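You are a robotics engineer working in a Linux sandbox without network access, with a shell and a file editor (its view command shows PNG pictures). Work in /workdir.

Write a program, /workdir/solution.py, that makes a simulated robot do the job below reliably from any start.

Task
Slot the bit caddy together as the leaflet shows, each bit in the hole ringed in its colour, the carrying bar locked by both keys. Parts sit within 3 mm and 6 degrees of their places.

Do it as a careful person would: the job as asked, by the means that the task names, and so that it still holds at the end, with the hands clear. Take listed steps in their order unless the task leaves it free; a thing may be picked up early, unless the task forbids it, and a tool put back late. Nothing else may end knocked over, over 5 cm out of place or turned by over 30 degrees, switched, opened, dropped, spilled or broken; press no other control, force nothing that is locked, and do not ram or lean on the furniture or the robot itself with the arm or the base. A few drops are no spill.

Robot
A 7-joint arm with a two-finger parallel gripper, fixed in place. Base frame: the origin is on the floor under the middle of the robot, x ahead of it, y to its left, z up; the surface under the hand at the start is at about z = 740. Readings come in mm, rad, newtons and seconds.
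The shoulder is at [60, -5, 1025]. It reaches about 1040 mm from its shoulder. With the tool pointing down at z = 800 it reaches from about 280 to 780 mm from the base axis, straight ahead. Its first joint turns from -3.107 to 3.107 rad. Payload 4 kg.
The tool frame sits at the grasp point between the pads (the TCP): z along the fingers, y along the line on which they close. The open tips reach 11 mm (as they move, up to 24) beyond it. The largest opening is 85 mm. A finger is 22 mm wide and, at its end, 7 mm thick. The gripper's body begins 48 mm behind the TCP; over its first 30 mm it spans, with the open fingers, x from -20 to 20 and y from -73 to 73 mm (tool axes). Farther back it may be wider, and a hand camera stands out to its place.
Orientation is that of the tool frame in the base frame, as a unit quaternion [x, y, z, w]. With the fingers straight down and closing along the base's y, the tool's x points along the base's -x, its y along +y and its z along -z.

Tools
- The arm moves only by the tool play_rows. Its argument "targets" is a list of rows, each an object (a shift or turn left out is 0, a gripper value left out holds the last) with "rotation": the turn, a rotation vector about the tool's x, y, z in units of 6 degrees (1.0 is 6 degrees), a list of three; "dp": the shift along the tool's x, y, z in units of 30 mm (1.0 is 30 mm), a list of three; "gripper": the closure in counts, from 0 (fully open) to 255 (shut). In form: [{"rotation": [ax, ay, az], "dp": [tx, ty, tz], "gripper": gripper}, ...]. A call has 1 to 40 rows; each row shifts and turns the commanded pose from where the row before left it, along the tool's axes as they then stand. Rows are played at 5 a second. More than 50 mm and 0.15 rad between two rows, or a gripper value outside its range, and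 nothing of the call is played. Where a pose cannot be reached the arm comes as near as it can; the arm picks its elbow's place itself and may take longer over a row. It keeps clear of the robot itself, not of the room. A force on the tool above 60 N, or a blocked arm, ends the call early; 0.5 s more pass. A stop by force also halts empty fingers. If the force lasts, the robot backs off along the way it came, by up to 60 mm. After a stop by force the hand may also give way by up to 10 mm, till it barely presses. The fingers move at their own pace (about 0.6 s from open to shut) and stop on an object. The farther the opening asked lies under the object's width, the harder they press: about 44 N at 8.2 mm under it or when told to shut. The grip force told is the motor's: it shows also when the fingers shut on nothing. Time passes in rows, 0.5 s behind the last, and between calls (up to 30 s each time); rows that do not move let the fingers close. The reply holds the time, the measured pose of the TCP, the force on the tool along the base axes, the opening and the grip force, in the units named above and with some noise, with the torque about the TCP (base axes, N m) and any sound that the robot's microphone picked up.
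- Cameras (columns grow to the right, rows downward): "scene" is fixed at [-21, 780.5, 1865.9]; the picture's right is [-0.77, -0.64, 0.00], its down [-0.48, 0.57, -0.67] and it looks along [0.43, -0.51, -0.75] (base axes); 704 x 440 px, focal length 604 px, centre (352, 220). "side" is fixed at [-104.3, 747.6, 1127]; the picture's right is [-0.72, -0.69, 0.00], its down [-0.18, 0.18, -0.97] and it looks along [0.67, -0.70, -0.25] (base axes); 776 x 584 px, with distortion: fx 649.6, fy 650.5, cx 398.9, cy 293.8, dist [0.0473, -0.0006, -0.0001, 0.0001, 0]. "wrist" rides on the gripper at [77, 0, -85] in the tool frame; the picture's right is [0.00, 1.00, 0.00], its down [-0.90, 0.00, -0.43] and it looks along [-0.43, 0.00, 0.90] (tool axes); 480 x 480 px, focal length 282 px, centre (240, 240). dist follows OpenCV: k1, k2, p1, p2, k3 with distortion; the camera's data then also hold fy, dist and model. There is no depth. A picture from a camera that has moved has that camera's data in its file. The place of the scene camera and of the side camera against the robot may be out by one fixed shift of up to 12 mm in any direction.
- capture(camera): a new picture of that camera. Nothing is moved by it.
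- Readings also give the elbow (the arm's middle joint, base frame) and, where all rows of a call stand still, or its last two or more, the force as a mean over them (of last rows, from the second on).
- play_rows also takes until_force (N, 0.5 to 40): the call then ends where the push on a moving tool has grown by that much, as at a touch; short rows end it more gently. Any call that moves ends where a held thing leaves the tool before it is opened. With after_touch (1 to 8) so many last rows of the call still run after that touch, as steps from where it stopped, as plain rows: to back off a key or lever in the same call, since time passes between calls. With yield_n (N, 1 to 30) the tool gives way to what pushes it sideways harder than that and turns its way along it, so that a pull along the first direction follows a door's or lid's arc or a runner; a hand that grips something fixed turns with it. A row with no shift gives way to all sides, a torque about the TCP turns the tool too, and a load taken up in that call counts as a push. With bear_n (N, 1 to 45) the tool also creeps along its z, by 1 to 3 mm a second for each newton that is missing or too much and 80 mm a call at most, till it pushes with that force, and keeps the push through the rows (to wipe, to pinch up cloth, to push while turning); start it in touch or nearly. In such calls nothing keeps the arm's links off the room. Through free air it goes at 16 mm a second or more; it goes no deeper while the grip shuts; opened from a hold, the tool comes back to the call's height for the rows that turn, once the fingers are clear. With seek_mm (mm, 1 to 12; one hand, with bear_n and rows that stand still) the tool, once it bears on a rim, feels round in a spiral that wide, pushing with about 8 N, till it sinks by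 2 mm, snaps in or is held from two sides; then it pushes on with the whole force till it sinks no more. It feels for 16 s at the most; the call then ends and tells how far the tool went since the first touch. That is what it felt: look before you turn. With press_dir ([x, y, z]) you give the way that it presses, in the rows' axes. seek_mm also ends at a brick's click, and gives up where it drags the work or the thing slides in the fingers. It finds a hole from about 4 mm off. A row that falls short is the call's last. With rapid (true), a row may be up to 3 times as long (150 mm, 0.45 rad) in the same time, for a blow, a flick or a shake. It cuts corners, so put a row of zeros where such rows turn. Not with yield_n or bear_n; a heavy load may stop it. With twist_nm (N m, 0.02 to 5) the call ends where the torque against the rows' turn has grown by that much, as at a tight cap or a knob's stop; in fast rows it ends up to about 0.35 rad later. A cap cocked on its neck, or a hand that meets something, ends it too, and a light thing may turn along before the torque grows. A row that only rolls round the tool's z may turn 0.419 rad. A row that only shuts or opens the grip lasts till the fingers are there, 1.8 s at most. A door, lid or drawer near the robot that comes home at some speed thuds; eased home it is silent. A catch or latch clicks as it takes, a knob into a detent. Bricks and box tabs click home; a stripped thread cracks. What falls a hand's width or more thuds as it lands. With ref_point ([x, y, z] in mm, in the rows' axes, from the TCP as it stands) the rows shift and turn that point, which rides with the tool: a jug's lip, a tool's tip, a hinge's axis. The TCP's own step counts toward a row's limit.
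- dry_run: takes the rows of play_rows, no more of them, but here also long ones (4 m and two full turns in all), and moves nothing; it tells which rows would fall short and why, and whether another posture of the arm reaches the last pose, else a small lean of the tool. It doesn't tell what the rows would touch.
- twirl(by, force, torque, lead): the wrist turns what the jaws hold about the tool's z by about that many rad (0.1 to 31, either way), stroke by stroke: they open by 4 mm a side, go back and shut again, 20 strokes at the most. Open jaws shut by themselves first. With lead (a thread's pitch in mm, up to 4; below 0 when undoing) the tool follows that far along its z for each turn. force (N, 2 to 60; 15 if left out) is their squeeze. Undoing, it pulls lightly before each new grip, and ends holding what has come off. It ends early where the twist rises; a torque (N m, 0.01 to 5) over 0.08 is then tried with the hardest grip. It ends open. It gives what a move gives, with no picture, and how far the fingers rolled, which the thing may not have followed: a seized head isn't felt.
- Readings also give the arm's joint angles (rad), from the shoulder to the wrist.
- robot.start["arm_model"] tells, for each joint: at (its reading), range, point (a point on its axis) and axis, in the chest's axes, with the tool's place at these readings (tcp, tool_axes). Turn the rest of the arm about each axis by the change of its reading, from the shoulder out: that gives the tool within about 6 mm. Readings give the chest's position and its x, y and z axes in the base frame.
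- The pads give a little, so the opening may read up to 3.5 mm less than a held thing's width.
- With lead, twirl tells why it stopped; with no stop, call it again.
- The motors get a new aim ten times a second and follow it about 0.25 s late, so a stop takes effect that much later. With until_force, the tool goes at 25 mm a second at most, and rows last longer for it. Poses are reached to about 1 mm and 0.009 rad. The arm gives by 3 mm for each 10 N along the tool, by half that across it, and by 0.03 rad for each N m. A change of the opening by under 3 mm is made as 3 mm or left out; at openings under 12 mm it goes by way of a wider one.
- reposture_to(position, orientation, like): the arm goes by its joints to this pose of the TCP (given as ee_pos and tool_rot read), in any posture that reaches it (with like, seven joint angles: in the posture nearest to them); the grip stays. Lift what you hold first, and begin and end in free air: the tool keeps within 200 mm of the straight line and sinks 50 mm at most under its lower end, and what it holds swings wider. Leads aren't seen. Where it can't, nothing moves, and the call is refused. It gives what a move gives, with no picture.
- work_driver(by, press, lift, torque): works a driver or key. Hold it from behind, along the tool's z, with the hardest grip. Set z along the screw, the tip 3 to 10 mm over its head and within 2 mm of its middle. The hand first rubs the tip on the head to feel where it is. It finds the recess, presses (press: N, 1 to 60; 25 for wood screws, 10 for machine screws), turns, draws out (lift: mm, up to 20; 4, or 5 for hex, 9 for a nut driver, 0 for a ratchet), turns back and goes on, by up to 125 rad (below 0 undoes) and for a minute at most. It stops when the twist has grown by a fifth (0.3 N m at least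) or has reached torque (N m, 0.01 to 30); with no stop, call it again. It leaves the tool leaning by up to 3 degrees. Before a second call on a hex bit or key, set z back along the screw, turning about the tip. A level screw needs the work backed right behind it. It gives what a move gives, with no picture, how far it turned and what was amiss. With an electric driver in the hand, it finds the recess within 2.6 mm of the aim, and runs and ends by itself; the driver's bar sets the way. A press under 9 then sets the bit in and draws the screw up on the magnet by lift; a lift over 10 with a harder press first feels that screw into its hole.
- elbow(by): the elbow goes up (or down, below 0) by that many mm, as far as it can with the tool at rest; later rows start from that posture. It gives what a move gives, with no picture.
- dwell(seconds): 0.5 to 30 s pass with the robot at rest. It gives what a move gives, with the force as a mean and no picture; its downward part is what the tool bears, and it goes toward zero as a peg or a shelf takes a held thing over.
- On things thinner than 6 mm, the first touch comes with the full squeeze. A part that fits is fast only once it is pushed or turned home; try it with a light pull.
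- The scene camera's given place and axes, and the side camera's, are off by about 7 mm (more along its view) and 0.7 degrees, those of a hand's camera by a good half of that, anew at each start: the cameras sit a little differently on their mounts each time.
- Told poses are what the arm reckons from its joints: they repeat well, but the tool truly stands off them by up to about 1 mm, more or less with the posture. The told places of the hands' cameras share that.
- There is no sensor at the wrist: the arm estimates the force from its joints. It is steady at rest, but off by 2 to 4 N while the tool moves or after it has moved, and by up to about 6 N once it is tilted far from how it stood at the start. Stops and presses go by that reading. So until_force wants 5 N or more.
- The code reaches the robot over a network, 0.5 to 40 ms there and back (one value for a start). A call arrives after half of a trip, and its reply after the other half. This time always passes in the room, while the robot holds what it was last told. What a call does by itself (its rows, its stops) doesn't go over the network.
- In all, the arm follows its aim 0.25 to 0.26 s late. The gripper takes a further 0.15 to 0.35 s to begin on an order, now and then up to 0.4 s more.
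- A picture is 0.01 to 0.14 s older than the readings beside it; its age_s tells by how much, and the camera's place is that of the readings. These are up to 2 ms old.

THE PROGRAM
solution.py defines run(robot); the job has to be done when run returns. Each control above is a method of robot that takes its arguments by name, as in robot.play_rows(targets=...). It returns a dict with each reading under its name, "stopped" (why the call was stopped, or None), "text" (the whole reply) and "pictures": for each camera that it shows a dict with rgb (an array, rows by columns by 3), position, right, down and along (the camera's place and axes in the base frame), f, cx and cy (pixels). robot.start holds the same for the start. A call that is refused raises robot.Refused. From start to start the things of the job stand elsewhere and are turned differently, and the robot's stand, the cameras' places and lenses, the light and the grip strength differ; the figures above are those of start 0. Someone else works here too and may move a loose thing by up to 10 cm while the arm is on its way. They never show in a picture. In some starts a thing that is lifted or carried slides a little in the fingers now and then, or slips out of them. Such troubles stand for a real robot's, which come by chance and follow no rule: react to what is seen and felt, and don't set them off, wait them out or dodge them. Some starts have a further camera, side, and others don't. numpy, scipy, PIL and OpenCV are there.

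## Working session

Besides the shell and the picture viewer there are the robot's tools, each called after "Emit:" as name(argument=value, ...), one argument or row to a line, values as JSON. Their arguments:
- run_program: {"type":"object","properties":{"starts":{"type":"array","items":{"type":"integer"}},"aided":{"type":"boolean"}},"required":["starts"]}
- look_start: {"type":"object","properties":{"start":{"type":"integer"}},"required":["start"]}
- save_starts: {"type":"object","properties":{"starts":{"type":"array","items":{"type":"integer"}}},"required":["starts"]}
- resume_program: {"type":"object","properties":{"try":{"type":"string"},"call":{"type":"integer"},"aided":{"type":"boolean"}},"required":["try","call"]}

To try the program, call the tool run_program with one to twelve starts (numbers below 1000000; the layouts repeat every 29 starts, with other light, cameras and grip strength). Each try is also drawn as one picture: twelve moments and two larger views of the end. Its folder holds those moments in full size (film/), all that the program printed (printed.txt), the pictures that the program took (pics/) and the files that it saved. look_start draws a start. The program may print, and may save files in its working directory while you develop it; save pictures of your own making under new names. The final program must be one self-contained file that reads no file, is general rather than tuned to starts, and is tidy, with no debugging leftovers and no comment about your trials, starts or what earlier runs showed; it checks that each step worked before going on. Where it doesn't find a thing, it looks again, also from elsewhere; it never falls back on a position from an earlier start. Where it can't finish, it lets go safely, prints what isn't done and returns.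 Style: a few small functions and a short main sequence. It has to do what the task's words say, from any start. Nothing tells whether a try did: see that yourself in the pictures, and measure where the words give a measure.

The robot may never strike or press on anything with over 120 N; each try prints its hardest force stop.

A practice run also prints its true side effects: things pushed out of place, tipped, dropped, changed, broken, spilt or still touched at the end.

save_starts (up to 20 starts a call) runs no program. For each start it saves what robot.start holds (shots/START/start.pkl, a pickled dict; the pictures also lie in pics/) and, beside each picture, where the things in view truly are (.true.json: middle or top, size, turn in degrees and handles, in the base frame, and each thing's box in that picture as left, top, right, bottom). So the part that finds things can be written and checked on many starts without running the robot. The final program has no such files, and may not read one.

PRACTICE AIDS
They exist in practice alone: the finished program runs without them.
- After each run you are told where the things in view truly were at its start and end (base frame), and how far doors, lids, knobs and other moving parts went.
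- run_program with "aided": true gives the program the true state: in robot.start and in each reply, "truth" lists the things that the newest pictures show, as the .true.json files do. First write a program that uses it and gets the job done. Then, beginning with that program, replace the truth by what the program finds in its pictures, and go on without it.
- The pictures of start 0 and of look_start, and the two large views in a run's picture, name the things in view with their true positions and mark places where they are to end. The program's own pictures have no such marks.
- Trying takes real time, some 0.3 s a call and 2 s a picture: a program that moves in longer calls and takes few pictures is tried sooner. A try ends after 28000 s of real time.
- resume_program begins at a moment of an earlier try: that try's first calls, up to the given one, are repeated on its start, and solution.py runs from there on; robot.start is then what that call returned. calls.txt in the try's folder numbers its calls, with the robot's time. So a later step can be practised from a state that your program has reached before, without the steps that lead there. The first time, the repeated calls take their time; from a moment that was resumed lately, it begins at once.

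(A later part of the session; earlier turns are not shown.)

Emit:
run_program(
  starts=[252,239,250,235,254,253,135,242,249],
  aided=true,
)

```text
start 252: the program ran to its end; ended at 1668 s after 949 calls; force stops 0; side effects: caddy bar on the floor; picture: runs/014_start252/film.png
truly, at the start (base frame, mm): gable end middle [445.0, 360.0, 826.0], turned 0.0 degrees; long side rail middle [570.0, 245.0, 772.0], turned -90.0 degrees; gable end middle [445.0, 305.0, 826.0], turned 0.0 degrees; long side rail middle [630.0, 245.0, 772.0], turned -90.0 degrees; tenoned rail middle [633.0, -65.0, 782.0], turned -90.0 degrees; cross divider middle [445.0, 250.0, 772.0], turned 0.0 degrees; cross divider middle [445.0, 197.0, 772.0], turned 0.0 degrees; cross divider middle [445.0, 144.0, 772.0], turned 0.0 degrees; white boring bit middle [565.0, -344.0, 795.0], turned -90.0 degrees; yellow boring bit middle [495.0, -406.0, 795.0], turned -90.0 degrees; orange boring bit middle [565.0, -468.0, 795.0], turned -90.0 degrees; red boring bit middle [495.0, -282.0, 795.0], turned -90.0 degrees; green boring bit middle [551.0, -569.0, 748.0], turned -64.0 degrees; blue boring bit middle [628.0, -252.0, 761.0], turned -125.0 degrees; purple boring bit middle [446.0, -335.0, 762.0], turned -164.0 degrees; black boring bit middle [635.0, -416.0, 762.0], turned -54.0 degrees
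truly, at the end (base frame, mm): gable end middle [500.0, 48.0, 830.0], turned 0.0 degrees; long side rail middle [444.0, -63.0, 796.0], turned 90.0 degrees; gable end middle [500.0, -176.0, 830.0], turned 0.0 degrees; long side rail middle [556.0, -64.0, 796.0], turned 90.0 degrees; tenoned rail middle [500.0, -64.0, 786.0], turned -90.0 degrees; cross divider middle [500.0, -63.0, 796.0], turned 0.0 degrees; cross divider middle [500.0, -119.0, 796.0], turned 0.0 degrees; cross divider middle [500.0, -7.0, 796.0], turned 0.0 degrees; white boring bit middle [472.0, 20.0, 799.0], turned -134.0 degrees; yellow boring bit middle [472.0, -36.0, 799.0], turned -32.0 degrees; orange boring bit middle [472.0, -92.0, 799.0], turned -73.0 degrees; red boring bit middle [472.0, -148.0, 799.0], turned 0.0 degrees; green boring bit middle [528.0, 20.0, 799.0], turned -60.0 degrees; blue boring bit middle [528.0, -36.0, 799.0], turned 177.0 degrees; purple boring bit middle [528.0, -92.0, 799.0], turned 113.0 degrees; black boring bit middle [528.0, -148.0, 799.0], turned -127.0 degrees
Trying again: it found no way there; nothing moved.
Trying again: the blue slipped out.
Trying again: the bar does not go in.
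Trying again: there is no room to take the bar.
Trying again: there is no room to take the bar.
Trying again: there is no room to take the bar.
Trying again: there is no room to take the bar.
Trying again: there is no room to take the bar.
Trying again: there is no room to take the bar.
Stopped: the bar could not be put in. Not in place: bar, key, key

start 239: the program ran to its end; ended at 999 s after 556 calls; force stops 0; side effects: none; picture: runs/014_start239/film.png
truly, at the start (base frame, mm): gable end middle [569.0, -60.0, 826.0], turned -45.0 degrees; long side rail middle [576.0, -230.0, 772.0], turned -135.0 degrees; gable end middle [530.0, -99.0, 826.0], turned -45.0 degrees; long side rail middle [619.0, -272.0, 772.0], turned -135.0 degrees; tenoned rail middle [402.0, -494.0, 782.0], turned -135.0 degrees; cross divider middle [491.0, -138.0, 772.0], turned -45.0 degrees; cross divider middle [454.0, -175.0, 772.0], turned -45.0 degrees; cross divider middle [416.0, -213.0, 772.0], turned -45.0 degrees; white boring bit middle [156.0, -643.0, 795.0], turned -135.0 degrees; yellow boring bit middle [63.0, -637.0, 795.0], turned -135.0 degrees; orange boring bit middle [68.0, -730.0, 795.0], turned -135.0 degrees; red boring bit middle [150.0, -549.0, 795.0], turned -135.0 degrees; green boring bit middle [-2.0, -709.0, 760.0], turned -133.0 degrees; blue boring bit middle [200.0, -599.0, 795.0], turned -135.0 degrees; purple boring bit middle [67.0, -563.0, 762.0], turned -40.0 degrees; black boring bit middle [180.0, -730.0, 757.0], turned 5.0 degrees
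truly, at the end (base frame, mm): gable end middle [228.0, -479.0, 830.0], turned -45.0 degrees; long side rail middle [268.0, -360.0, 796.0], turned 45.0 degrees; gable end middle [387.0, -320.0, 830.0], turned -45.0 degrees; long side rail middle [347.0, -440.0, 796.0], turned 45.0 degrees; tenoned rail middle [307.0, -400.0, 786.0], turned -135.0 degrees; cross divider middle [347.0, -360.0, 796.0], turned -45.0 degrees; cross divider middle [268.0, -440.0, 796.0], turned -45.0 degrees; cross divider middle [308.0, -400.0, 796.0], turned -45.0 degrees; white boring bit middle [347.0, -321.0, 799.0], turned 165.0 degrees; yellow boring bit middle [308.0, -360.0, 799.0], turned -90.0 degrees; orange boring bit middle [268.0, -400.0, 799.0], turned -135.0 degrees; red boring bit middle [228.0, -440.0, 799.0], turned 30.0 degrees; green boring bit middle [387.0, -360.0, 799.0], turned -35.0 degrees; blue boring bit middle [347.0, -399.0, 799.0], turned -90.0 degrees; purple boring bit middle [307.0, -439.0, 799.0], turned 103.0 degrees; black boring bit middle [268.0, -479.0, 799.0], turned 155.0 degrees
The caddy is complete.

start 250: the program ran to its end; ended at 848 s after 498 calls; force stops 0; side effects: none; picture: runs/014_start250/film.png
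truly, at the start (base frame, mm): gable end middle [495.0, 510.0, 826.0], turned 0.0 degrees; long side rail middle [620.0, 395.0, 772.0], turned -90.0 degrees; gable end middle [495.0, 455.0, 826.0], turned 0.0 degrees; long side rail middle [680.0, 395.0, 772.0], turned -90.0 degrees; tenoned rail middle [683.0, 85.0, 782.0], turned -90.0 degrees; cross divider middle [495.0, 400.0, 772.0], turned 0.0 degrees; cross divider middle [495.0, 347.0, 772.0], turned 0.0 degrees; cross divider middle [495.0, 294.0, 772.0], turned 0.0 degrees; white boring bit middle [615.0, -194.0, 795.0], turned -90.0 degrees; yellow boring bit middle [545.0, -256.0, 795.0], turned -90.0 degrees; orange boring bit middle [615.0, -318.0, 795.0], turned -90.0 degrees; red boring bit middle [545.0, -132.0, 795.0], turned -90.0 degrees; green boring bit middle [475.0, -361.0, 760.0], turned 102.0 degrees; blue boring bit middle [666.0, -145.0, 761.0], turned 7.0 degrees; purple boring bit middle [545.0, -194.0, 795.0], turned -90.0 degrees; black boring bit middle [640.0, -248.0, 795.0], turned -78.0 degrees
truly, at the end (base frame, mm): gable end middle [551.0, 198.0, 830.0], turned 0.0 degrees; long side rail middle [495.0, 86.0, 796.0], turned -90.0 degrees; gable end middle [551.0, -26.0, 830.0], turned 0.0 degrees; long side rail middle [607.0, 86.0, 796.0], turned -90.0 degrees; tenoned rail middle [551.0, 86.0, 786.0], turned -90.0 degrees; cross divider middle [550.0, 142.0, 796.0], turned 0.0 degrees; cross divider middle [550.0, 30.0, 796.0], turned 0.0 degrees; cross divider middle [550.0, 86.0, 796.0], turned 0.0 degrees; white boring bit middle [522.0, 169.0, 799.0], turned -165.0 degrees; yellow boring bit middle [523.0, 113.0, 799.0], turned -45.0 degrees; orange boring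 bit middle [523.0, 57.0, 799.0], turned -60.0 degrees; red boring bit middle [523.0, 2.0, 799.0], turned 0.0 degrees; green boring bit middle [579.0, 170.0, 799.0], turned 52.0 degrees; blue boring bit middle [578.0, 113.0, 799.0], turned 74.0 degrees; purple boring bit middle [579.0, 57.0, 799.0], turned -60.0 degrees; black boring bit middle [579.0, 2.0, 799.0], turned -3.0 degrees
The caddy is complete.

start 235: the program ran to its end; ended at 1672 s after 999 calls; force stops 0; side effects: none; picture: runs/014_start235/film.png
truly, at the start (base frame, mm): gable end middle [95.0, 605.0, 826.0], turned 45.0 degrees; long side rail middle [265.0, 612.0, 772.0], turned -45.0 degrees; gable end middle [134.0, 566.0, 826.0], turned 45.0 degrees; long side rail middle [308.0, 654.0, 772.0], turned -45.0 degrees; tenoned rail middle [529.0, 437.0, 782.0], turned -45.0 degrees; cross divider middle [173.0, 527.0, 772.0], turned 45.0 degrees; cross divider middle [211.0, 489.0, 772.0], turned 45.0 degrees; cross divider middle [248.0, 452.0, 772.0], turned 45.0 degrees; white boring bit middle [678.0, 192.0, 795.0], turned -45.0 degrees; yellow boring bit middle [672.0, 98.0, 795.0], turned -45.0 degrees; orange boring bit middle [766.0, 104.0, 795.0], turned -45.0 degrees; red boring bit middle [585.0, 186.0, 795.0], turned -45.0 degrees; green boring bit middle [665.0, 55.0, 760.0], turned -137.0 degrees; blue boring bit middle [692.0, 277.0, 760.0], turned -88.0 degrees; purple boring bit middle [570.0, 131.0, 762.0], turned 41.0 degrees; black boring bit middle [776.0, 214.0, 757.0], turned -2.0 degrees
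truly, at the end (base frame, mm): gable end middle [356.0, 422.0, 830.0], turned 45.0 degrees; long side rail middle [395.0, 304.0, 796.0], turned 135.0 degrees; gable end middle [515.0, 264.0, 830.0], turned 45.0 degrees; long side rail middle [474.0, 383.0, 796.0], turned 135.0 degrees; tenoned rail middle [435.0, 343.0, 786.0], turned -45.0 degrees; cross divider middle [395.0, 382.0, 796.0], turned 45.0 degrees; cross divider middle [435.0, 343.0, 796.0], turned 45.0 degrees; cross divider middle [475.0, 304.0, 796.0], turned 45.0 degrees; white boring bit middle [356.0, 383.0, 799.0], turned -120.0 degrees; yellow boring bit middle [395.0, 344.0, 799.0], turned -15.0 degrees; orange boring bit middle [435.0, 304.0, 799.0], turned -60.0 degrees; red boring bit middle [475.0, 264.0, 799.0], turned 45.0 degrees; green boring bit middle [396.0, 422.0, 799.0], turned 2.0 degrees; blue boring bit middle [435.0, 382.0, 799.0], turned -142.0 degrees; purple boring bit middle [475.0, 343.0, 799.0], turned 168.0 degrees; black boring bit middle [514.0, 304.0, 799.0], turned 86.0 degrees
STOCK ['tenoned rail 99', 'black 99']
The key does not sit yet.
The key does not sit yet.
The key does not sit yet.
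The key does not sit yet.
The key does not sit yet.
Trying again: the key does not go in.
Trying again: the key is not where it was.
Stopped: the key could not be put in. Not in place: key, key

start 254: the program ran to its end; ended at 352 s after 179 calls; force stops 0; side effects: none; picture: runs/014_start254/film.png
truly, at the start (base frame, mm): gable end middle [495.0, 510.0, 826.0], turned 0.0 degrees; long side rail middle [620.0, 395.0, 772.0], turned -90.0 degrees; gable end middle [495.0, 455.0, 826.0], turned 0.0 degrees; long side rail middle [680.0, 395.0, 772.0], turned -90.0 degrees; tenoned rail middle [683.0, 85.0, 782.0], turned -90.0 degrees; cross divider middle [495.0, 400.0, 772.0], turned 0.0 degrees; cross divider middle [495.0, 347.0, 772.0], turned 0.0 degrees; cross divider middle [495.0, 294.0, 772.0], turned 0.0 degrees; white boring bit middle [615.0, -194.0, 795.0], turned -90.0 degrees; yellow boring bit middle [545.0, -256.0, 795.0], turned -90.0 degrees; orange boring bit middle [615.0, -318.0, 795.0], turned -90.0 degrees; red boring bit middle [545.0, -132.0, 795.0], turned -90.0 degrees; green boring bit middle [531.0, -458.0, 748.0], turned -121.0 degrees; blue boring bit middle [682.0, -150.0, 761.0], turned -19.0 degrees; purple boring bit middle [545.0, -194.0, 795.0], turned -90.0 degrees; black boring bit middle [731.0, -274.0, 756.0], turned -142.0 degrees
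truly, at the end (base frame, mm): gable end middle [495.0, 510.0, 826.0], turned 0.0 degrees; long side rail middle [620.0, 395.0, 772.0], turned -90.0 degrees; gable end middle [495.0, 455.0, 826.0], turned 0.0 degrees; long side rail middle [680.0, 395.0, 772.0], turned -90.0 degrees; tenoned rail middle [683.0, 85.0, 782.0], turned -90.0 degrees; cross divider middle [495.0, 400.0, 772.0], turned 0.0 degrees; cross divider middle [495.0, 347.0, 772.0], turned 0.0 degrees; cross divider middle [495.0, 294.0, 772.0], turned 0.0 degrees; white boring bit middle [615.0, -194.0, 795.0], turned -90.0 degrees; yellow boring bit middle [545.0, -256.0, 795.0], turned -90.0 degrees; orange boring bit middle [615.0, -318.0, 795.0], turned -90.0 degrees; red boring bit middle [545.0, -132.0, 795.0], turned -90.0 degrees; green boring bit middle [615.0, -131.0, 795.0], turned -155.0 degrees; blue boring bit middle [544.0, -318.0, 795.0], turned 91.0 degrees; purple boring bit middle [545.0, -194.0, 795.0], turned -90.0 degrees; black boring bit middle [731.0, -272.0, 752.0], turned -133.0 degrees
STOCK ['black 99']
Stopped: the black is not to be seen. Not in place: gable, gable, tenoned rail, side rail, side rail, divider, divider, divider, black, purple, blue, green, red, orange, yellow, white, bar, key, key

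start 253: the program ran to its end; ended at 1676 s after 888 calls; force stops 0; side effects: none; picture: runs/014_start253/film.png
truly, at the start (base frame, mm): gable end middle [545.0, 460.0, 826.0], turned 0.0 degrees; long side rail middle [670.0, 345.0, 772.0], turned -90.0 degrees; gable end middle [545.0, 405.0, 826.0], turned 0.0 degrees; long side rail middle [730.0, 345.0, 772.0], turned -90.0 degrees; tenoned rail middle [733.0, 35.0, 782.0], turned -90.0 degrees; cross divider middle [545.0, 350.0, 772.0], turned 0.0 degrees; cross divider middle [545.0, 297.0, 772.0], turned 0.0 degrees; cross divider middle [545.0, 244.0, 772.0], turned 0.0 degrees; white boring bit middle [665.0, -244.0, 795.0], turned -90.0 degrees; yellow boring bit middle [595.0, -306.0, 795.0], turned -90.0 degrees; orange boring bit middle [665.0, -368.0, 795.0], turned -90.0 degrees; red boring bit middle [595.0, -182.0, 795.0], turned -90.0 degrees; green boring bit middle [567.0, -414.0, 758.0], turned -149.0 degrees; blue boring bit middle [678.0, -93.0, 779.0], turned 20.0 degrees; purple boring bit middle [569.0, -231.0, 778.0], turned 143.0 degrees; black boring bit middle [665.0, -306.0, 795.0], turned -90.0 degrees
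truly, at the end (base frame, mm): gable end middle [600.0, -76.0, 830.0], turned 0.0 degrees; long side rail middle [544.0, 37.0, 796.0], turned -90.0 degrees; gable end middle [600.0, 149.0, 830.0], turned 0.0 degrees; long side rail middle [656.0, 37.0, 796.0], turned -90.0 degrees; tenoned rail middle [600.0, 36.0, 786.0], turned -90.0 degrees; cross divider middle [600.0, 93.0, 796.0], turned 0.0 degrees; cross divider middle [600.0, -20.0, 796.0], turned 0.0 degrees; cross divider middle [600.0, 37.0, 796.0], turned 0.0 degrees; white boring bit middle [572.0, 120.0, 799.0], turned 180.0 degrees; yellow boring bit middle [572.0, 64.0, 799.0], turned -100.0 degrees; orange boring bit middle [572.0, 8.0, 799.0], turned -31.0 degrees; red boring bit middle [573.0, -48.0, 799.0], turned -14.0 degrees; green boring bit middle [628.0, 120.0, 799.0], turned -39.0 degrees; blue boring bit middle [628.0, 64.0, 799.0], turned -120.0 degrees; purple boring bit middle [628.0, 8.0, 799.0], turned -166.0 degrees; black boring bit middle [628.0, -47.0, 799.0], turned -15.0 degrees
Trying again: the fingers missed the blue.
Trying again: the fingers missed the blue.
Trying again: the bar does not go in.
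Trying again: the bar does not go in.
Trying again: the bar does not go in.
The caddy is complete.

start 135: the program ran to its end; ended at 1087 s after 590 calls; force stops 0; side effects: none; picture: runs/014_start135/film.png
truly, at the start (base frame, mm): gable end middle [495.0, 410.0, 826.0], turned 0.0 degrees; long side rail middle [620.0, 295.0, 772.0], turned -90.0 degrees; gable end middle [495.0, 355.0, 826.0], turned 0.0 degrees; long side rail middle [680.0, 295.0, 772.0], turned -90.0 degrees; tenoned rail middle [683.0, -15.0, 782.0], turned -90.0 degrees; cross divider middle [495.0, 300.0, 772.0], turned 0.0 degrees; cross divider middle [495.0, 247.0, 772.0], turned 0.0 degrees; cross divider middle [495.0, 194.0, 772.0], turned 0.0 degrees; white boring bit middle [615.0, -294.0, 795.0], turned -90.0 degrees; yellow boring bit middle [545.0, -356.0, 795.0], turned -90.0 degrees; orange boring bit middle [617.0, -416.0, 796.0], turned -93.0 degrees; red boring bit middle [545.0, -232.0, 795.0], turned -90.0 degrees; green boring bit middle [591.0, -463.0, 768.0], turned -117.0 degrees; blue boring bit middle [676.0, -213.0, 761.0], turned 13.0 degrees; purple boring bit middle [513.0, -312.0, 762.0], turned -173.0 degrees; black boring bit middle [669.0, -327.0, 764.0], turned 35.0 degrees
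truly, at the end (base frame, mm): gable end middle [550.0, 97.0, 830.0], turned 0.0 degrees; long side rail middle [494.0, -14.0, 796.0], turned 90.0 degrees; gable end middle [549.0, -126.0, 830.0], turned 0.0 degrees; long side rail middle [606.0, -15.0, 796.0], turned 90.0 degrees; tenoned rail middle [550.0, -14.0, 786.0], turned -90.0 degrees; cross divider middle [550.0, -15.0, 796.0], turned 0.0 degrees; cross divider middle [550.0, -71.0, 796.0], turned 0.0 degrees; cross divider middle [550.0, 41.0, 796.0], turned 0.0 degrees; white boring bit middle [522.0, 69.0, 799.0], turned -165.0 degrees; yellow boring bit middle [522.0, 13.0, 799.0], turned -60.0 degrees; orange boring bit middle [522.0, -43.0, 799.0], turned -96.0 degrees; red boring bit middle [522.0, -99.0, 799.0], turned 0.0 degrees; green boring bit middle [578.0, 69.0, 799.0], turned -153.0 degrees; blue boring bit middle [578.0, 13.0, 799.0], turned 31.0 degrees; purple boring bit middle [578.0, -43.0, 799.0], turned -179.0 degrees; black boring bit middle [577.0, -98.0, 799.0], turned 169.0 degrees
Trying again: the fingers missed the black.
The caddy is complete.

start 242: the program ran to its end; ended at 829 s after 518 calls; force stops 0; side effects: none; picture: runs/014_start242/film.png
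truly, at the start (base frame, mm): gable end middle [495.0, 460.0, 826.0], turned 0.0 degrees; long side rail middle [620.0, 345.0, 772.0], turned -90.0 degrees; gable end middle [495.0, 405.0, 826.0], turned 0.0 degrees; long side rail middle [680.0, 345.0, 772.0], turned -90.0 degrees; tenoned rail middle [683.0, 35.0, 782.0], turned -90.0 degrees; cross divider middle [495.0, 350.0, 772.0], turned 0.0 degrees; cross divider middle [495.0, 297.0, 772.0], turned 0.0 degrees; cross divider middle [495.0, 244.0, 772.0], turned 0.0 degrees; white boring bit middle [615.0, -244.0, 795.0], turned -90.0 degrees; yellow boring bit middle [545.0, -306.0, 795.0], turned -90.0 degrees; orange boring bit middle [615.0, -368.0, 795.0], turned -90.0 degrees; red boring bit middle [545.0, -182.0, 795.0], turned -90.0 degrees; green boring bit middle [474.0, -409.0, 760.0], turned -82.0 degrees; blue boring bit middle [710.0, -213.0, 783.0], turned -27.0 degrees; purple boring bit middle [545.0, -244.0, 795.0], turned -90.0 degrees; black boring bit middle [615.0, -306.0, 795.0], turned -90.0 degrees
truly, at the end (base frame, mm): gable end middle [550.0, 147.0, 830.0], turned 0.0 degrees; long side rail middle [494.0, 36.0, 796.0], turned -90.0 degrees; gable end middle [550.0, -77.0, 830.0], turned 0.0 degrees; long side rail middle [606.0, 36.0, 796.0], turned -90.0 degrees; tenoned rail middle [550.0, 36.0, 786.0], turned -90.0 degrees; cross divider middle [537.0, 165.0, 836.0], turned 0.0 degrees; cross divider middle [550.0, -21.0, 796.0], turned 0.0 degrees; cross divider middle [551.0, 36.0, 796.0], turned 0.0 degrees; white boring bit middle [615.0, -244.0, 795.0], turned -90.0 degrees; yellow boring bit middle [545.0, -306.0, 795.0], turned -90.0 degrees; orange boring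 bit middle [615.0, -368.0, 795.0], turned -90.0 degrees; red boring bit middle [545.0, -182.0, 795.0], turned -90.0 degrees; green boring bit middle [547.0, -366.0, 796.0], turned 119.0 degrees; blue boring bit middle [710.0, -213.0, 783.0], turned -27.0 degrees; purple boring bit middle [545.0, -244.0, 795.0], turned -90.0 degrees; black boring bit middle [615.0, -306.0, 795.0], turned -90.0 degrees
Trying again: the arm was stopped on its way.
Trying again: the arm was stopped on its way.
Trying again: the divider is not where it was.
Trying again: the divider is not where it was.
Trying again: the divider is not where it was.
Trying again: the divider is not where it was.
Trying again: the divider is not where it was.
Trying again: the divider is not where it was.
Stopped: the divider could not be put in. Not in place: divider, black, purple, blue, green, red, orange, yellow, white, bar, key, key

start 249: the program ran to its end; ended at 1724 s after 953 calls; force stops 0; side effects: none; picture: runs/014_start249/film.png
truly, at the start (base frame, mm): gable end middle [131.0, 569.0, 826.0], turned 45.0 degrees; long side rail middle [301.0, 576.0, 772.0], turned -45.0 degrees; gable end middle [170.0, 530.0, 826.0], turned 45.0 degrees; long side rail middle [343.0, 619.0, 772.0], turned -45.0 degrees; tenoned rail middle [564.0, 402.0, 782.0], turned -45.0 degrees; cross divider middle [209.0, 491.0, 772.0], turned 45.0 degrees; cross divider middle [246.0, 454.0, 772.0], turned 45.0 degrees; cross divider middle [284.0, 416.0, 772.0], turned 45.0 degrees; white boring bit middle [713.0, 156.0, 795.0], turned -45.0 degrees; yellow boring bit middle [708.0, 63.0, 795.0], turned -45.0 degrees; orange boring bit middle [801.0, 69.0, 795.0], turned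 -45.0 degrees; red boring bit middle [620.0, 151.0, 795.0], turned -45.0 degrees; green boring bit middle [765.0, -29.0, 758.0], turned -122.0 degrees; blue boring bit middle [733.0, 229.0, 761.0], turned 62.0 degrees; purple boring bit middle [656.0, 68.0, 762.0], turned -130.0 degrees; black boring bit middle [824.0, 174.0, 757.0], turned 12.0 degrees
truly, at the end (base frame, mm): gable end middle [391.0, 387.0, 830.0], turned 45.0 degrees; long side rail middle [431.0, 268.0, 796.0], turned 135.0 degrees; gable end middle [550.0, 229.0, 830.0], turned 45.0 degrees; long side rail middle [511.0, 347.0, 796.0], turned 135.0 degrees; tenoned rail middle [471.0, 308.0, 786.0], turned -45.0 degrees; cross divider middle [431.0, 348.0, 796.0], turned 45.0 degrees; cross divider middle [510.0, 268.0, 796.0], turned 45.0 degrees; cross divider middle [471.0, 308.0, 796.0], turned 45.0 degrees; white boring bit middle [392.0, 347.0, 799.0], turned -120.0 degrees; yellow boring bit middle [431.0, 308.0, 799.0], turned 0.0 degrees; orange boring bit middle [470.0, 268.0, 799.0], turned -15.0 degrees; red boring bit middle [510.0, 228.0, 799.0], turned 45.0 degrees; green boring bit middle [431.0, 387.0, 799.0], turned 134.0 degrees; blue boring bit middle [471.0, 347.0, 799.0], turned 47.0 degrees; purple boring bit middle [510.0, 307.0, 799.0], turned -99.0 degrees; black boring bit middle [550.0, 268.0, 799.0], turned 72.0 degrees
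Trying again: the purple does not go in.
Trying again: it found no way there; nothing moved.
Trying again: the black does not go in.
The caddy is complete.
```

```bash
cd /workdir; wc -l src/*.py; ls runs | tail -20; cat build.sh
```

```text
  163 src/00_geometry.py
  118 src/10_kit.py
   68 src/15_parts.py
  315 src/20_view.py
  127 src/30_arm.py
  100 src/35_plan.py
  428 src/40_job.py
 1319 total
012_start234
012_start235
012_start239
012_start242
012_start244
012_start250
012_start252
012_start253
012_start254
012_start256
013_start252
014_start135
014_start235
014_start239
014_start242
014_start249
014_start250
014_start252
014_start253
014_start254
#!/bin/bash
cd /workdir
if [ "$1" = final ]; then cat src/*.py > solution.py; else cat src/*.py dev/hooks.py ${1:+dev/$1.py} > solution.py; fi
cat src/*.py > dev/core.py
python -m py_compile solution.py && wc -l solution.py
```

```bash
cd /workdir; cat src/00_geometry.py src/10_kit.py src/15_parts.py
```

```text
"""Slots the bit caddy together as the leaflet shows.

Poses are 4x4 matrices in the base plate's frame (mm): origin in the middle of its top,
u (x) across it towards the leaflet, v (y) along it towards the green and white rings, z up.
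"""
from collections import namedtuple
from functools import cached_property, lru_cache
from heapq import heappop, heappush
from itertools import count, product

import cv2
import numpy as np
from numpy.linalg import inv, norm
from scipy.ndimage import map_coordinates
from scipy.spatial import ConvexHull
from scipy.spatial.transform import Rotation


class Trouble(Exception):
    """A step did not work."""


# ---------------------------------------------------------------- geometry

UP = np.array([0., 0., 1.])


def pose(shift=(0, 0, 0), turn=(0, 0, 0)):
    """A pose from a shift and a rotation vector in degrees."""
    T = np.eye(4)
    T[:3, :3] = cv2.Rodrigues(np.radians(np.array(turn, float)))[0]
    T[:3, 3] = shift
    return T


def poses(shifts, turns):
    T = np.tile(np.eye(4), (len(turns), 1, 1))
    T[:, :3, :3], T[:, :3, 3] = Rotation.from_rotvec(turns, degrees=True).as_matrix(), shifts
    return T


def at(u=0, v=0, z=0, yaw=0):
    return pose((u, v, z), (0, 0, yaw))


def moved(T, shift):
    return pose(shift) @ T


def backed(hand, distance):
    return hand @ pose(-distance * UP)


def apply(T, points):
    """Points carried by a pose, or by each of a stack of poses."""
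    return points @ np.swapaxes(T[..., :3, :3], -1, -2) + (T[:3, 3] if T.ndim == 2 else T[:, None, :3, 3])


def turn_of(T):
    return Rotation.from_matrix(T[:3, :3]).as_rotvec(degrees=True)


def unit(a):
    return a / np.maximum(norm(a, axis=-1, keepdims=True), 1e-9)


def swing(a, b):
    """The shortest turn that takes direction a to direction b."""
    return unit(np.cross(a, b)) * np.degrees(np.arccos(np.clip(b @ a, -1, 1)))[..., None]


def upright(T):
    return T @ pose(turn=swing(UP, T[2, :3]))


def hand_at(place, heading=0, lean=0):
    """The hand with its camera towards the heading, leaning so that the camera is uppermost."""
    return at(*place, heading) @ pose(turn=(0, -lean, 0)) @ np.diag([1., -1., -1., 1.])


def box(x, y, z):
    return np.array(list(product(x, y, z)), float)


def ring(radius, z=0, centre=(0, 0), n=12):
    a = np.arange(n) * 2 * np.pi / n
    return np.c_[centre[0] + radius * np.cos(a), centre[1] + radius * np.sin(a), z + 0 * a]


def rectangle(half_x, half_y, z=0, centre=(0, 0)):
    return box((-half_x, half_x), (-half_y, half_y), (z,))[[0, 1, 3, 2]] + (*centre, 0)


def rod(radius, z0, z1):
    return np.vstack([ring(radius, z0), ring(radius, z1)])


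def loop(corners):
    """The sides of a polygon, as pairs of points."""
    return list(zip(corners, np.roll(corners, -1, axis=0)))


def along(lines, step):
    """Points spread over some lines, and the line's direction at each."""
    points, ways = [np.zeros((0, 3))], [np.zeros((0, 3))]
    for a, b in lines:
        n = max(1, round(norm(b - a) / step))
        points.append(a + np.outer((np.arange(n) + .5) / n, b - a))
        ways.append(np.tile(unit(b - a), (n, 1)))
    return np.vstack(points), np.vstack(ways)


class Shape:
    """Convex solids, which hide and collide, and the edges that show in a picture."""

    def __init__(self, solids, lines=(), step=4):
        self.corners = np.vstack(solids)
        self.middle = self.corners.mean(0)
        self.planes, struts = [], []
        for solid in solids:
            hull = ConvexHull(solid)
            self.planes.append(np.unique(hull.equations.round(4), axis=0))
            struts += {tuple(sorted(map(tuple, side))) for face in solid[hull.simplices] for side in loop(face)}
        points = np.vstack([self.corners, along(np.array(struts), 7)[0]])
        self.skin = points[np.unique((points / 5).round(), axis=0, return_index=True)[1]]
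        self.lines = along(lines, step)

    def edges(self, eye):
        return self.lines

    def distance(self, points):
        return np.min([(points @ p[:, :3].T + p[:, 3]).max(-1) for p in self.planes], axis=0)

    def hides(self, points, eye, margin):
        hidden = np.zeros(len(points), bool)
        lens = 1 - 30 / norm(eye - points, axis=1)
        for p in self.planes:
            outside = points @ p[:, :3].T + p[:, 3] - margin
            rate = (eye - points) @ p[:, :3].T + 1e-9
            enter = np.where(rate < 0, -outside / rate, 0).max(1)
            leave = np.where(rate > 0, -outside / rate, 1).min(1)
            hidden |= np.maximum(enter, 0) < np.minimum(leave, lens)
        return hidden


class Thing:
    def __init__(self, name, shape, place=None):
        self.name, self.shape, self.pose = name, shape, place

    @property
    def middle(self):
        return apply(self.pose, self.shape.middle)

    @property
    def stands(self):
        return self.pose[2, 2] > .995

    def distance(self, points):
        return self.shape.distance(apply(inv(self.pose), points))

    def hides(self, points, eye, margin):
        back = inv(self.pose)
        return self.shape.hides(apply(back, points), apply(back, eye), margin)


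# ---------------------------------------------------------------- the kit and the hand

MAT, TABLE, MAT_SIZE = -24, -36, np.array([158, 460])
WINDOW = 91     # the height of the bar's underside in the gables
SHANK = 4       # the radius of a bit's shank
CONE, HEAD, CROWN, BIT_LENGTH = 66, 73, 80, 87      # heights over its foot; the crown is the head's middle
# In the leaflet's order: head radius, ring on the plate, paint.
BITS = {
    'black': (17.5, (28, -84), (.26, .27, .30)),
    'purple': (15, (28, -28), (.54, .38, .81)),
    'blue': (13, (28, 28), (.28, .45, .85)),
    'green': (11, (28, 84), (.23, .53, .35)),
    'red': (10, (-28, -84), (.72, .31, .33)),
    'orange': (9, (-28, -28), (.97, .55, .33)),
    'yellow': (7.5, (-28, 28), (.92, .80, .33)),
    'white': (6, (-28, 84), (.88, .93, 1.02)),
}
RING_RADIUS = 16.8
# Like the paints, against the colour of the plate.
BACKDROPS = {'mat': (.415, .51, .51), 'shaded mat': (.22, .27, .27), 'bench': (.79, .68, .54),
             'block': (.88, .72, .48), 'dark wood': (.62, .46, .39), 'plate': (1, 1, 1)}


def notch(x, z, bottom):
    """A notch's outline at x, in an edge at height z that is walked with the board on the left."""
    side = 1 if bottom > z else -1
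    lip = z + 1.5 * side
    return [(x - 6.25 * side, z), (x - 4.75 * side, lip), (x - 4.75 * side, bottom),
            (x + 4.75 * side, bottom), (x + 4.75 * side, lip), (x + 6.25 * side, z)]


def board(half, solids, holes=(), step=3):
    """A 9 mm board from the right half of its outline (x, z), walked from the bottom up."""
    half = [p for p in half if p[0] > 0]
    outline = half + [(-x, z) for x, z in reversed(half)]
    lines = []
    for corners in (outline, *holes):
        front, back = (np.array([(x, y, z) for x, z in corners], float) for y in (-4.5, 4.5))
        lines += loop(front) + loop(back) + [(a, b) for a, b in zip(front, back)]
    return Shape([np.array([(s * x, y, z) for x, z in solid for s in (-1, 1) for y in (-4.5, 4.5)])
                  for solid in solids], lines, step)


TENON = [(30, 0), (30, 20)]
NECK = [(39, 60), (25, 134), (14, 148)]
GABLE = board(TENON + [(75, 20), (75, 60)] + notch(56, 60, 40) + NECK, [TENON, [(75, 20), (75, 60)], NECK],
              [[(-10.4, 110.5), (10.4, 110.5), (10.4, 129.5), (-10.4, 129.5)]])
TENONED_RAIL = board(TENON + [(106.5, 20), (106.5, 60)] + notch(56, 60, 40) + notch(0, 60, 40),
                     [TENON, [(106.5, 20), (106.5, 60)]])
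SIDE_RAIL = board(notch(112, 0, 20) + [(135, 0), (135, 40)] + notch(56, 40, 20) + notch(0, 40, 20),
                  [[(135, 0), (135, 40)]])
DIVIDER = board(notch(0, 0, 20) + notch(56, 0, 20) + [(75, 0), (75, 40)], [[(75, 0), (75, 40)]])
KEY_STEM, KEY_HEAD = [(4, 0), (4, 28.5)], [(13, 28.5), (13, 40.5), (10, 43.5)]
KEY = board(KEY_STEM + KEY_HEAD, [KEY_STEM, KEY_HEAD], step=2)
BAR = Shape([box((-145, 145), (-10, 10), (0, 18))],
            loop(rectangle(145, 10, 18)) + loop(rectangle(145, 10, 0))
            + [side for x in (-122, 122) for side in loop(rectangle(5, 4.35, 18, (x, 0)))])
PLATE = Shape([box((-75, 75), (-135, 135), (MAT, 0))],
              [side for name, bit in BITS.items() if name != 'white'
               for side in loop(ring(RING_RADIUS, 0, bit[1], 32))]
              + loop(rectangle(75, 135)) + loop(rectangle(4.75, 30.25))
              + [side for v in (-112, 112) for side in loop(rectangle(30.25, 4.75, 0, (0, v)))], 6)
BLOCK_HOLES = box((-35, 35), (-93, -31, 31, 93), (0,))
BLOCK = Shape([box((-55, 55), (-120, 120), (0, 24))],
              loop(rectangle(55, 120, 24)) + [side for hole in BLOCK_HOLES for side in loop(ring(4.6, 24, hole, 16))], 6)
BENCH = Shape([box((-185, 330), (-800, 500), (-80, TABLE)),
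               box((-160, 158), (-460, 460), (-80, MAT)),
               box((330, 400), (-800, 500), (-80, 800)),
               np.array([(u, v, z) for u, z in ((165, TABLE), (270, 255), (330, 255), (330, TABLE))
                         for v in (-212, 212)], float),
               box((-91, 91), (-148, 148), (MAT, -12))])
KEY_HOLDER = Shape([box((-17, 17), (-54, 54), (0, 16))])


class BitShape(Shape):
    """A boring bit along z, its foot at the origin: shank, cone and head."""

    def __init__(self, radius):
        self.radius, self.neck = radius, .45 * radius + 2.5
        self.pieces = [(SHANK, 0, SHANK, CONE), (SHANK + .5, CONE, self.neck, HEAD),
                       (radius, HEAD, radius, BIT_LENGTH)]
        super().__init__([np.vstack([ring(r0, z0), ring(r1, z1)]) for r0, z0, r1, z1 in self.pieces])

    def edges(self, eye):
        lines = loop(ring(SHANK, 0, n=16)) + loop(ring(self.radius, HEAD, n=32))
        lines += loop(ring(self.radius, BIT_LENGTH, n=32))
        for r0, z0, r1, z1 in self.pieces:
            spread = np.arccos(min(r0 / (norm(eye[:2]) + 1e-9), 1))
            for a in np.arctan2(eye[1], eye[0]) + np.array([-spread, spread]):
                lines.append([np.array([r * np.cos(a), r * np.sin(a), z]) for r, z in ((r0, z0), (r1, z1))])
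        return along(lines, 2.5)


@lru_cache(None)
def hand_shape(opening):
    """The gripper with its linkage at this opening, its cameras and the wrist, in the tool's frame."""
    def link(half_x, *joints, pad=6):
        return np.array([(x, y + dy, z + dz) for x in (-half_x, half_x) for y, z in joints
                         for dy, dz, _ in ring(pad, n=6)])
    face = opening / 2
    angle = np.arccos((face - 5.7) / 57.5)
    inner = np.array([face + 7.5, -77.5 + 57.5 * np.sin(angle)])
    outer, tip = inner + (18, -6.5), inner[1] + 44.5
    knuckle = (30.6, -83.5) + 31.7 * np.array([np.cos(angle - .99), np.sin(angle - .99)])
    finger = [np.vstack([box((-11, 11), (face, face + 7), (tip,)),
                         box((-11, 11), (face, face + 12), (tip - 8, tip - 38))]),
              link(13.5, inner, outer), link(13.5, outer, knuckle + (6, -10)),
              link(13.5, knuckle, (30.6, -83.5)), link(19.5, inner, (13.2, -77.5))]
    palm = np.vstack([box((-18, 18), (-20, 20), (-64,)), box((-28, 28), (-43, 43), (-88, -104))])
    return Shape(finger + [f * (1, -1, 1) for f in finger]
                 + [palm, rod(40, -260, -102), rod(50, -350, -260), box((64, 102), (-14, 14), (-118, -86)),
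                    box((-62, -35), (-16, 16), (-122, -84)), box((30, 70), (-47, 47), (-168, -142))])


def reach_of_tips(opening):
    return hand_shape(opening).corners[:, 2].max()


# ---------------------------------------------------------------- the parts, their grips and their seats

# The hand's pose in the part's frame, its opening before it shuts, the width held, and how awkward it is.
Grip = namedtuple('Grip', 'hand opening width cost')
# A part's pose, the way it goes in, how far before that pose it meets an opening, how awkward it is,
# and the turn with which it comes down.
Seat = namedtuple('Seat', 'pose way depth cost twist', defaults=(-UP, 20, 0, 0))


class Part(Thing):
    """A part with its ways to be held, its goal on the plate and the turns about z that leave it alike."""

    def __init__(self, name, shape, grips, seats, spins=(0, 180)):
        super().__init__(name, shape)
        self.grips, self.seats, self.spins = grips, seats, spins
        self.lost, self.home, self.laid = True, False, 0


def grip_at(place, width, heading=0, lean=0, cost=0):
    """A grip from above with the lowest corner of the fingertips at this place."""
    hand = backed(hand_at(place, heading, lean), reach_of_tips(round(width)))
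    return Grip(moved(hand, 11 * abs(hand[2, 0]) * UP), width + 12, width, cost)


def board_part(name, shape, height, goal, twist=0):
    grips = [grip_at((x, 0, height + higher), 9, 0, lean, abs(x) / 20 + abs(lean - 5) / 12 + higher / 4)
             for x in ((0,) if shape is GABLE else (0, -14, -21, -28, 14, 21, 28))
             for lean in range(-30, 41, 10) for higher in (0, 6)]
    return Part(name, shape, grips, [Seat(goal, twist=twist)])


def bit_part(name):
    radius, place = BITS[name][:2]
    grips = [Grip(backed(hand_at((0, 0, 80), 0, lean), reach_of_tips(round(2 * radius)) - beyond),
                  2 * radius + 12, 2 * radius, abs(lean) / 10 + (18 - beyond) / 5)
             for lean in range(-30, 41, 10) for beyond in (18, 8)]
    return Part(name, BitShape(radius), grips, [Seat(at(*place, -20))], range(0, 360, 15))


def side_grips(bit):
    """Grips on a bit that does not stand: across its head or shank, or on the rim of its head's two faces."""
    radius, grips = bit.shape.radius, []
    for height, width, cost in ((80, 2 * radius, 0), (86, 2 * radius, 4), (52, 8, 2), (38, 8, 2.5), (20, 8, 4)):
        for lean, side, beyond in product(range(45, 136, 15), (1, -1), (10, 6, 3.5, 1, -1.5)):
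            sin, cos = np.sin(np.radians(lean)), np.cos(np.radians(lean))
            if beyond * sin + 11 * abs(cos) > 3.3:
                hand = hand_at((0, 0, height - 8 * cos * (beyond < 3)), 0, side * lean)
                grips.append(Grip(backed(hand, reach_of_tips(round(width)) - beyond), width + 8, width,
                                  cost + abs(lean - 60) / 30 + (10 - beyond) ** 2 / 20))
    for heading, offset in product((90, -90), (0, 5, -5)):
        hand = hand_at((0, offset, bit.shape.neck + .6 + reach_of_tips(14)), heading)
        grips.append(Grip(pose(80 * UP, (0, 90, 0)) @ hand, 22, 14, 7))
    return grips + [grip._replace(opening=grip.width + 4, cost=grip.cost + 8) for grip in grips]


def kit_parts():
    """The loose parts in the leaflet's order."""
    parts = [board_part('gable', GABLE, 100, at(0, v, -20)) for v in (-112, 112)]
    parts += [board_part('tenoned rail', TENONED_RAIL, 28, at(0, 0, -20, 90), 25)]
    parts += [board_part('side rail', SIDE_RAIL, 17, at(u, 0, 0, 90)) for u in (-56, 56)]
    parts += [board_part('divider', DIVIDER, 17, at(0, v, 0)) for v in (-56, 0, 56)]
    parts += [bit_part(name) for name in BITS]
    parts += [Part('bar', BAR, [grip_at((-135, 0, -5), 20, 180, lean, abs(lean) / 5) for lean in (0, -15)],
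                   [Seat(at(0, 0, WINDOW, 90), np.array([0., side, 0]), 261.5, 2 - 2 * side) for side in (1, -1)])]
    grips = [grip_at((0, 8, 23), 26, 90, lean, abs(lean) / 5) for lean in (0, -15, -30)]
    return parts + [Part('key', KEY, grips, [Seat(at(0, v, WINDOW - 11), -UP, 28.5)]) for v in (122, -122)]
```

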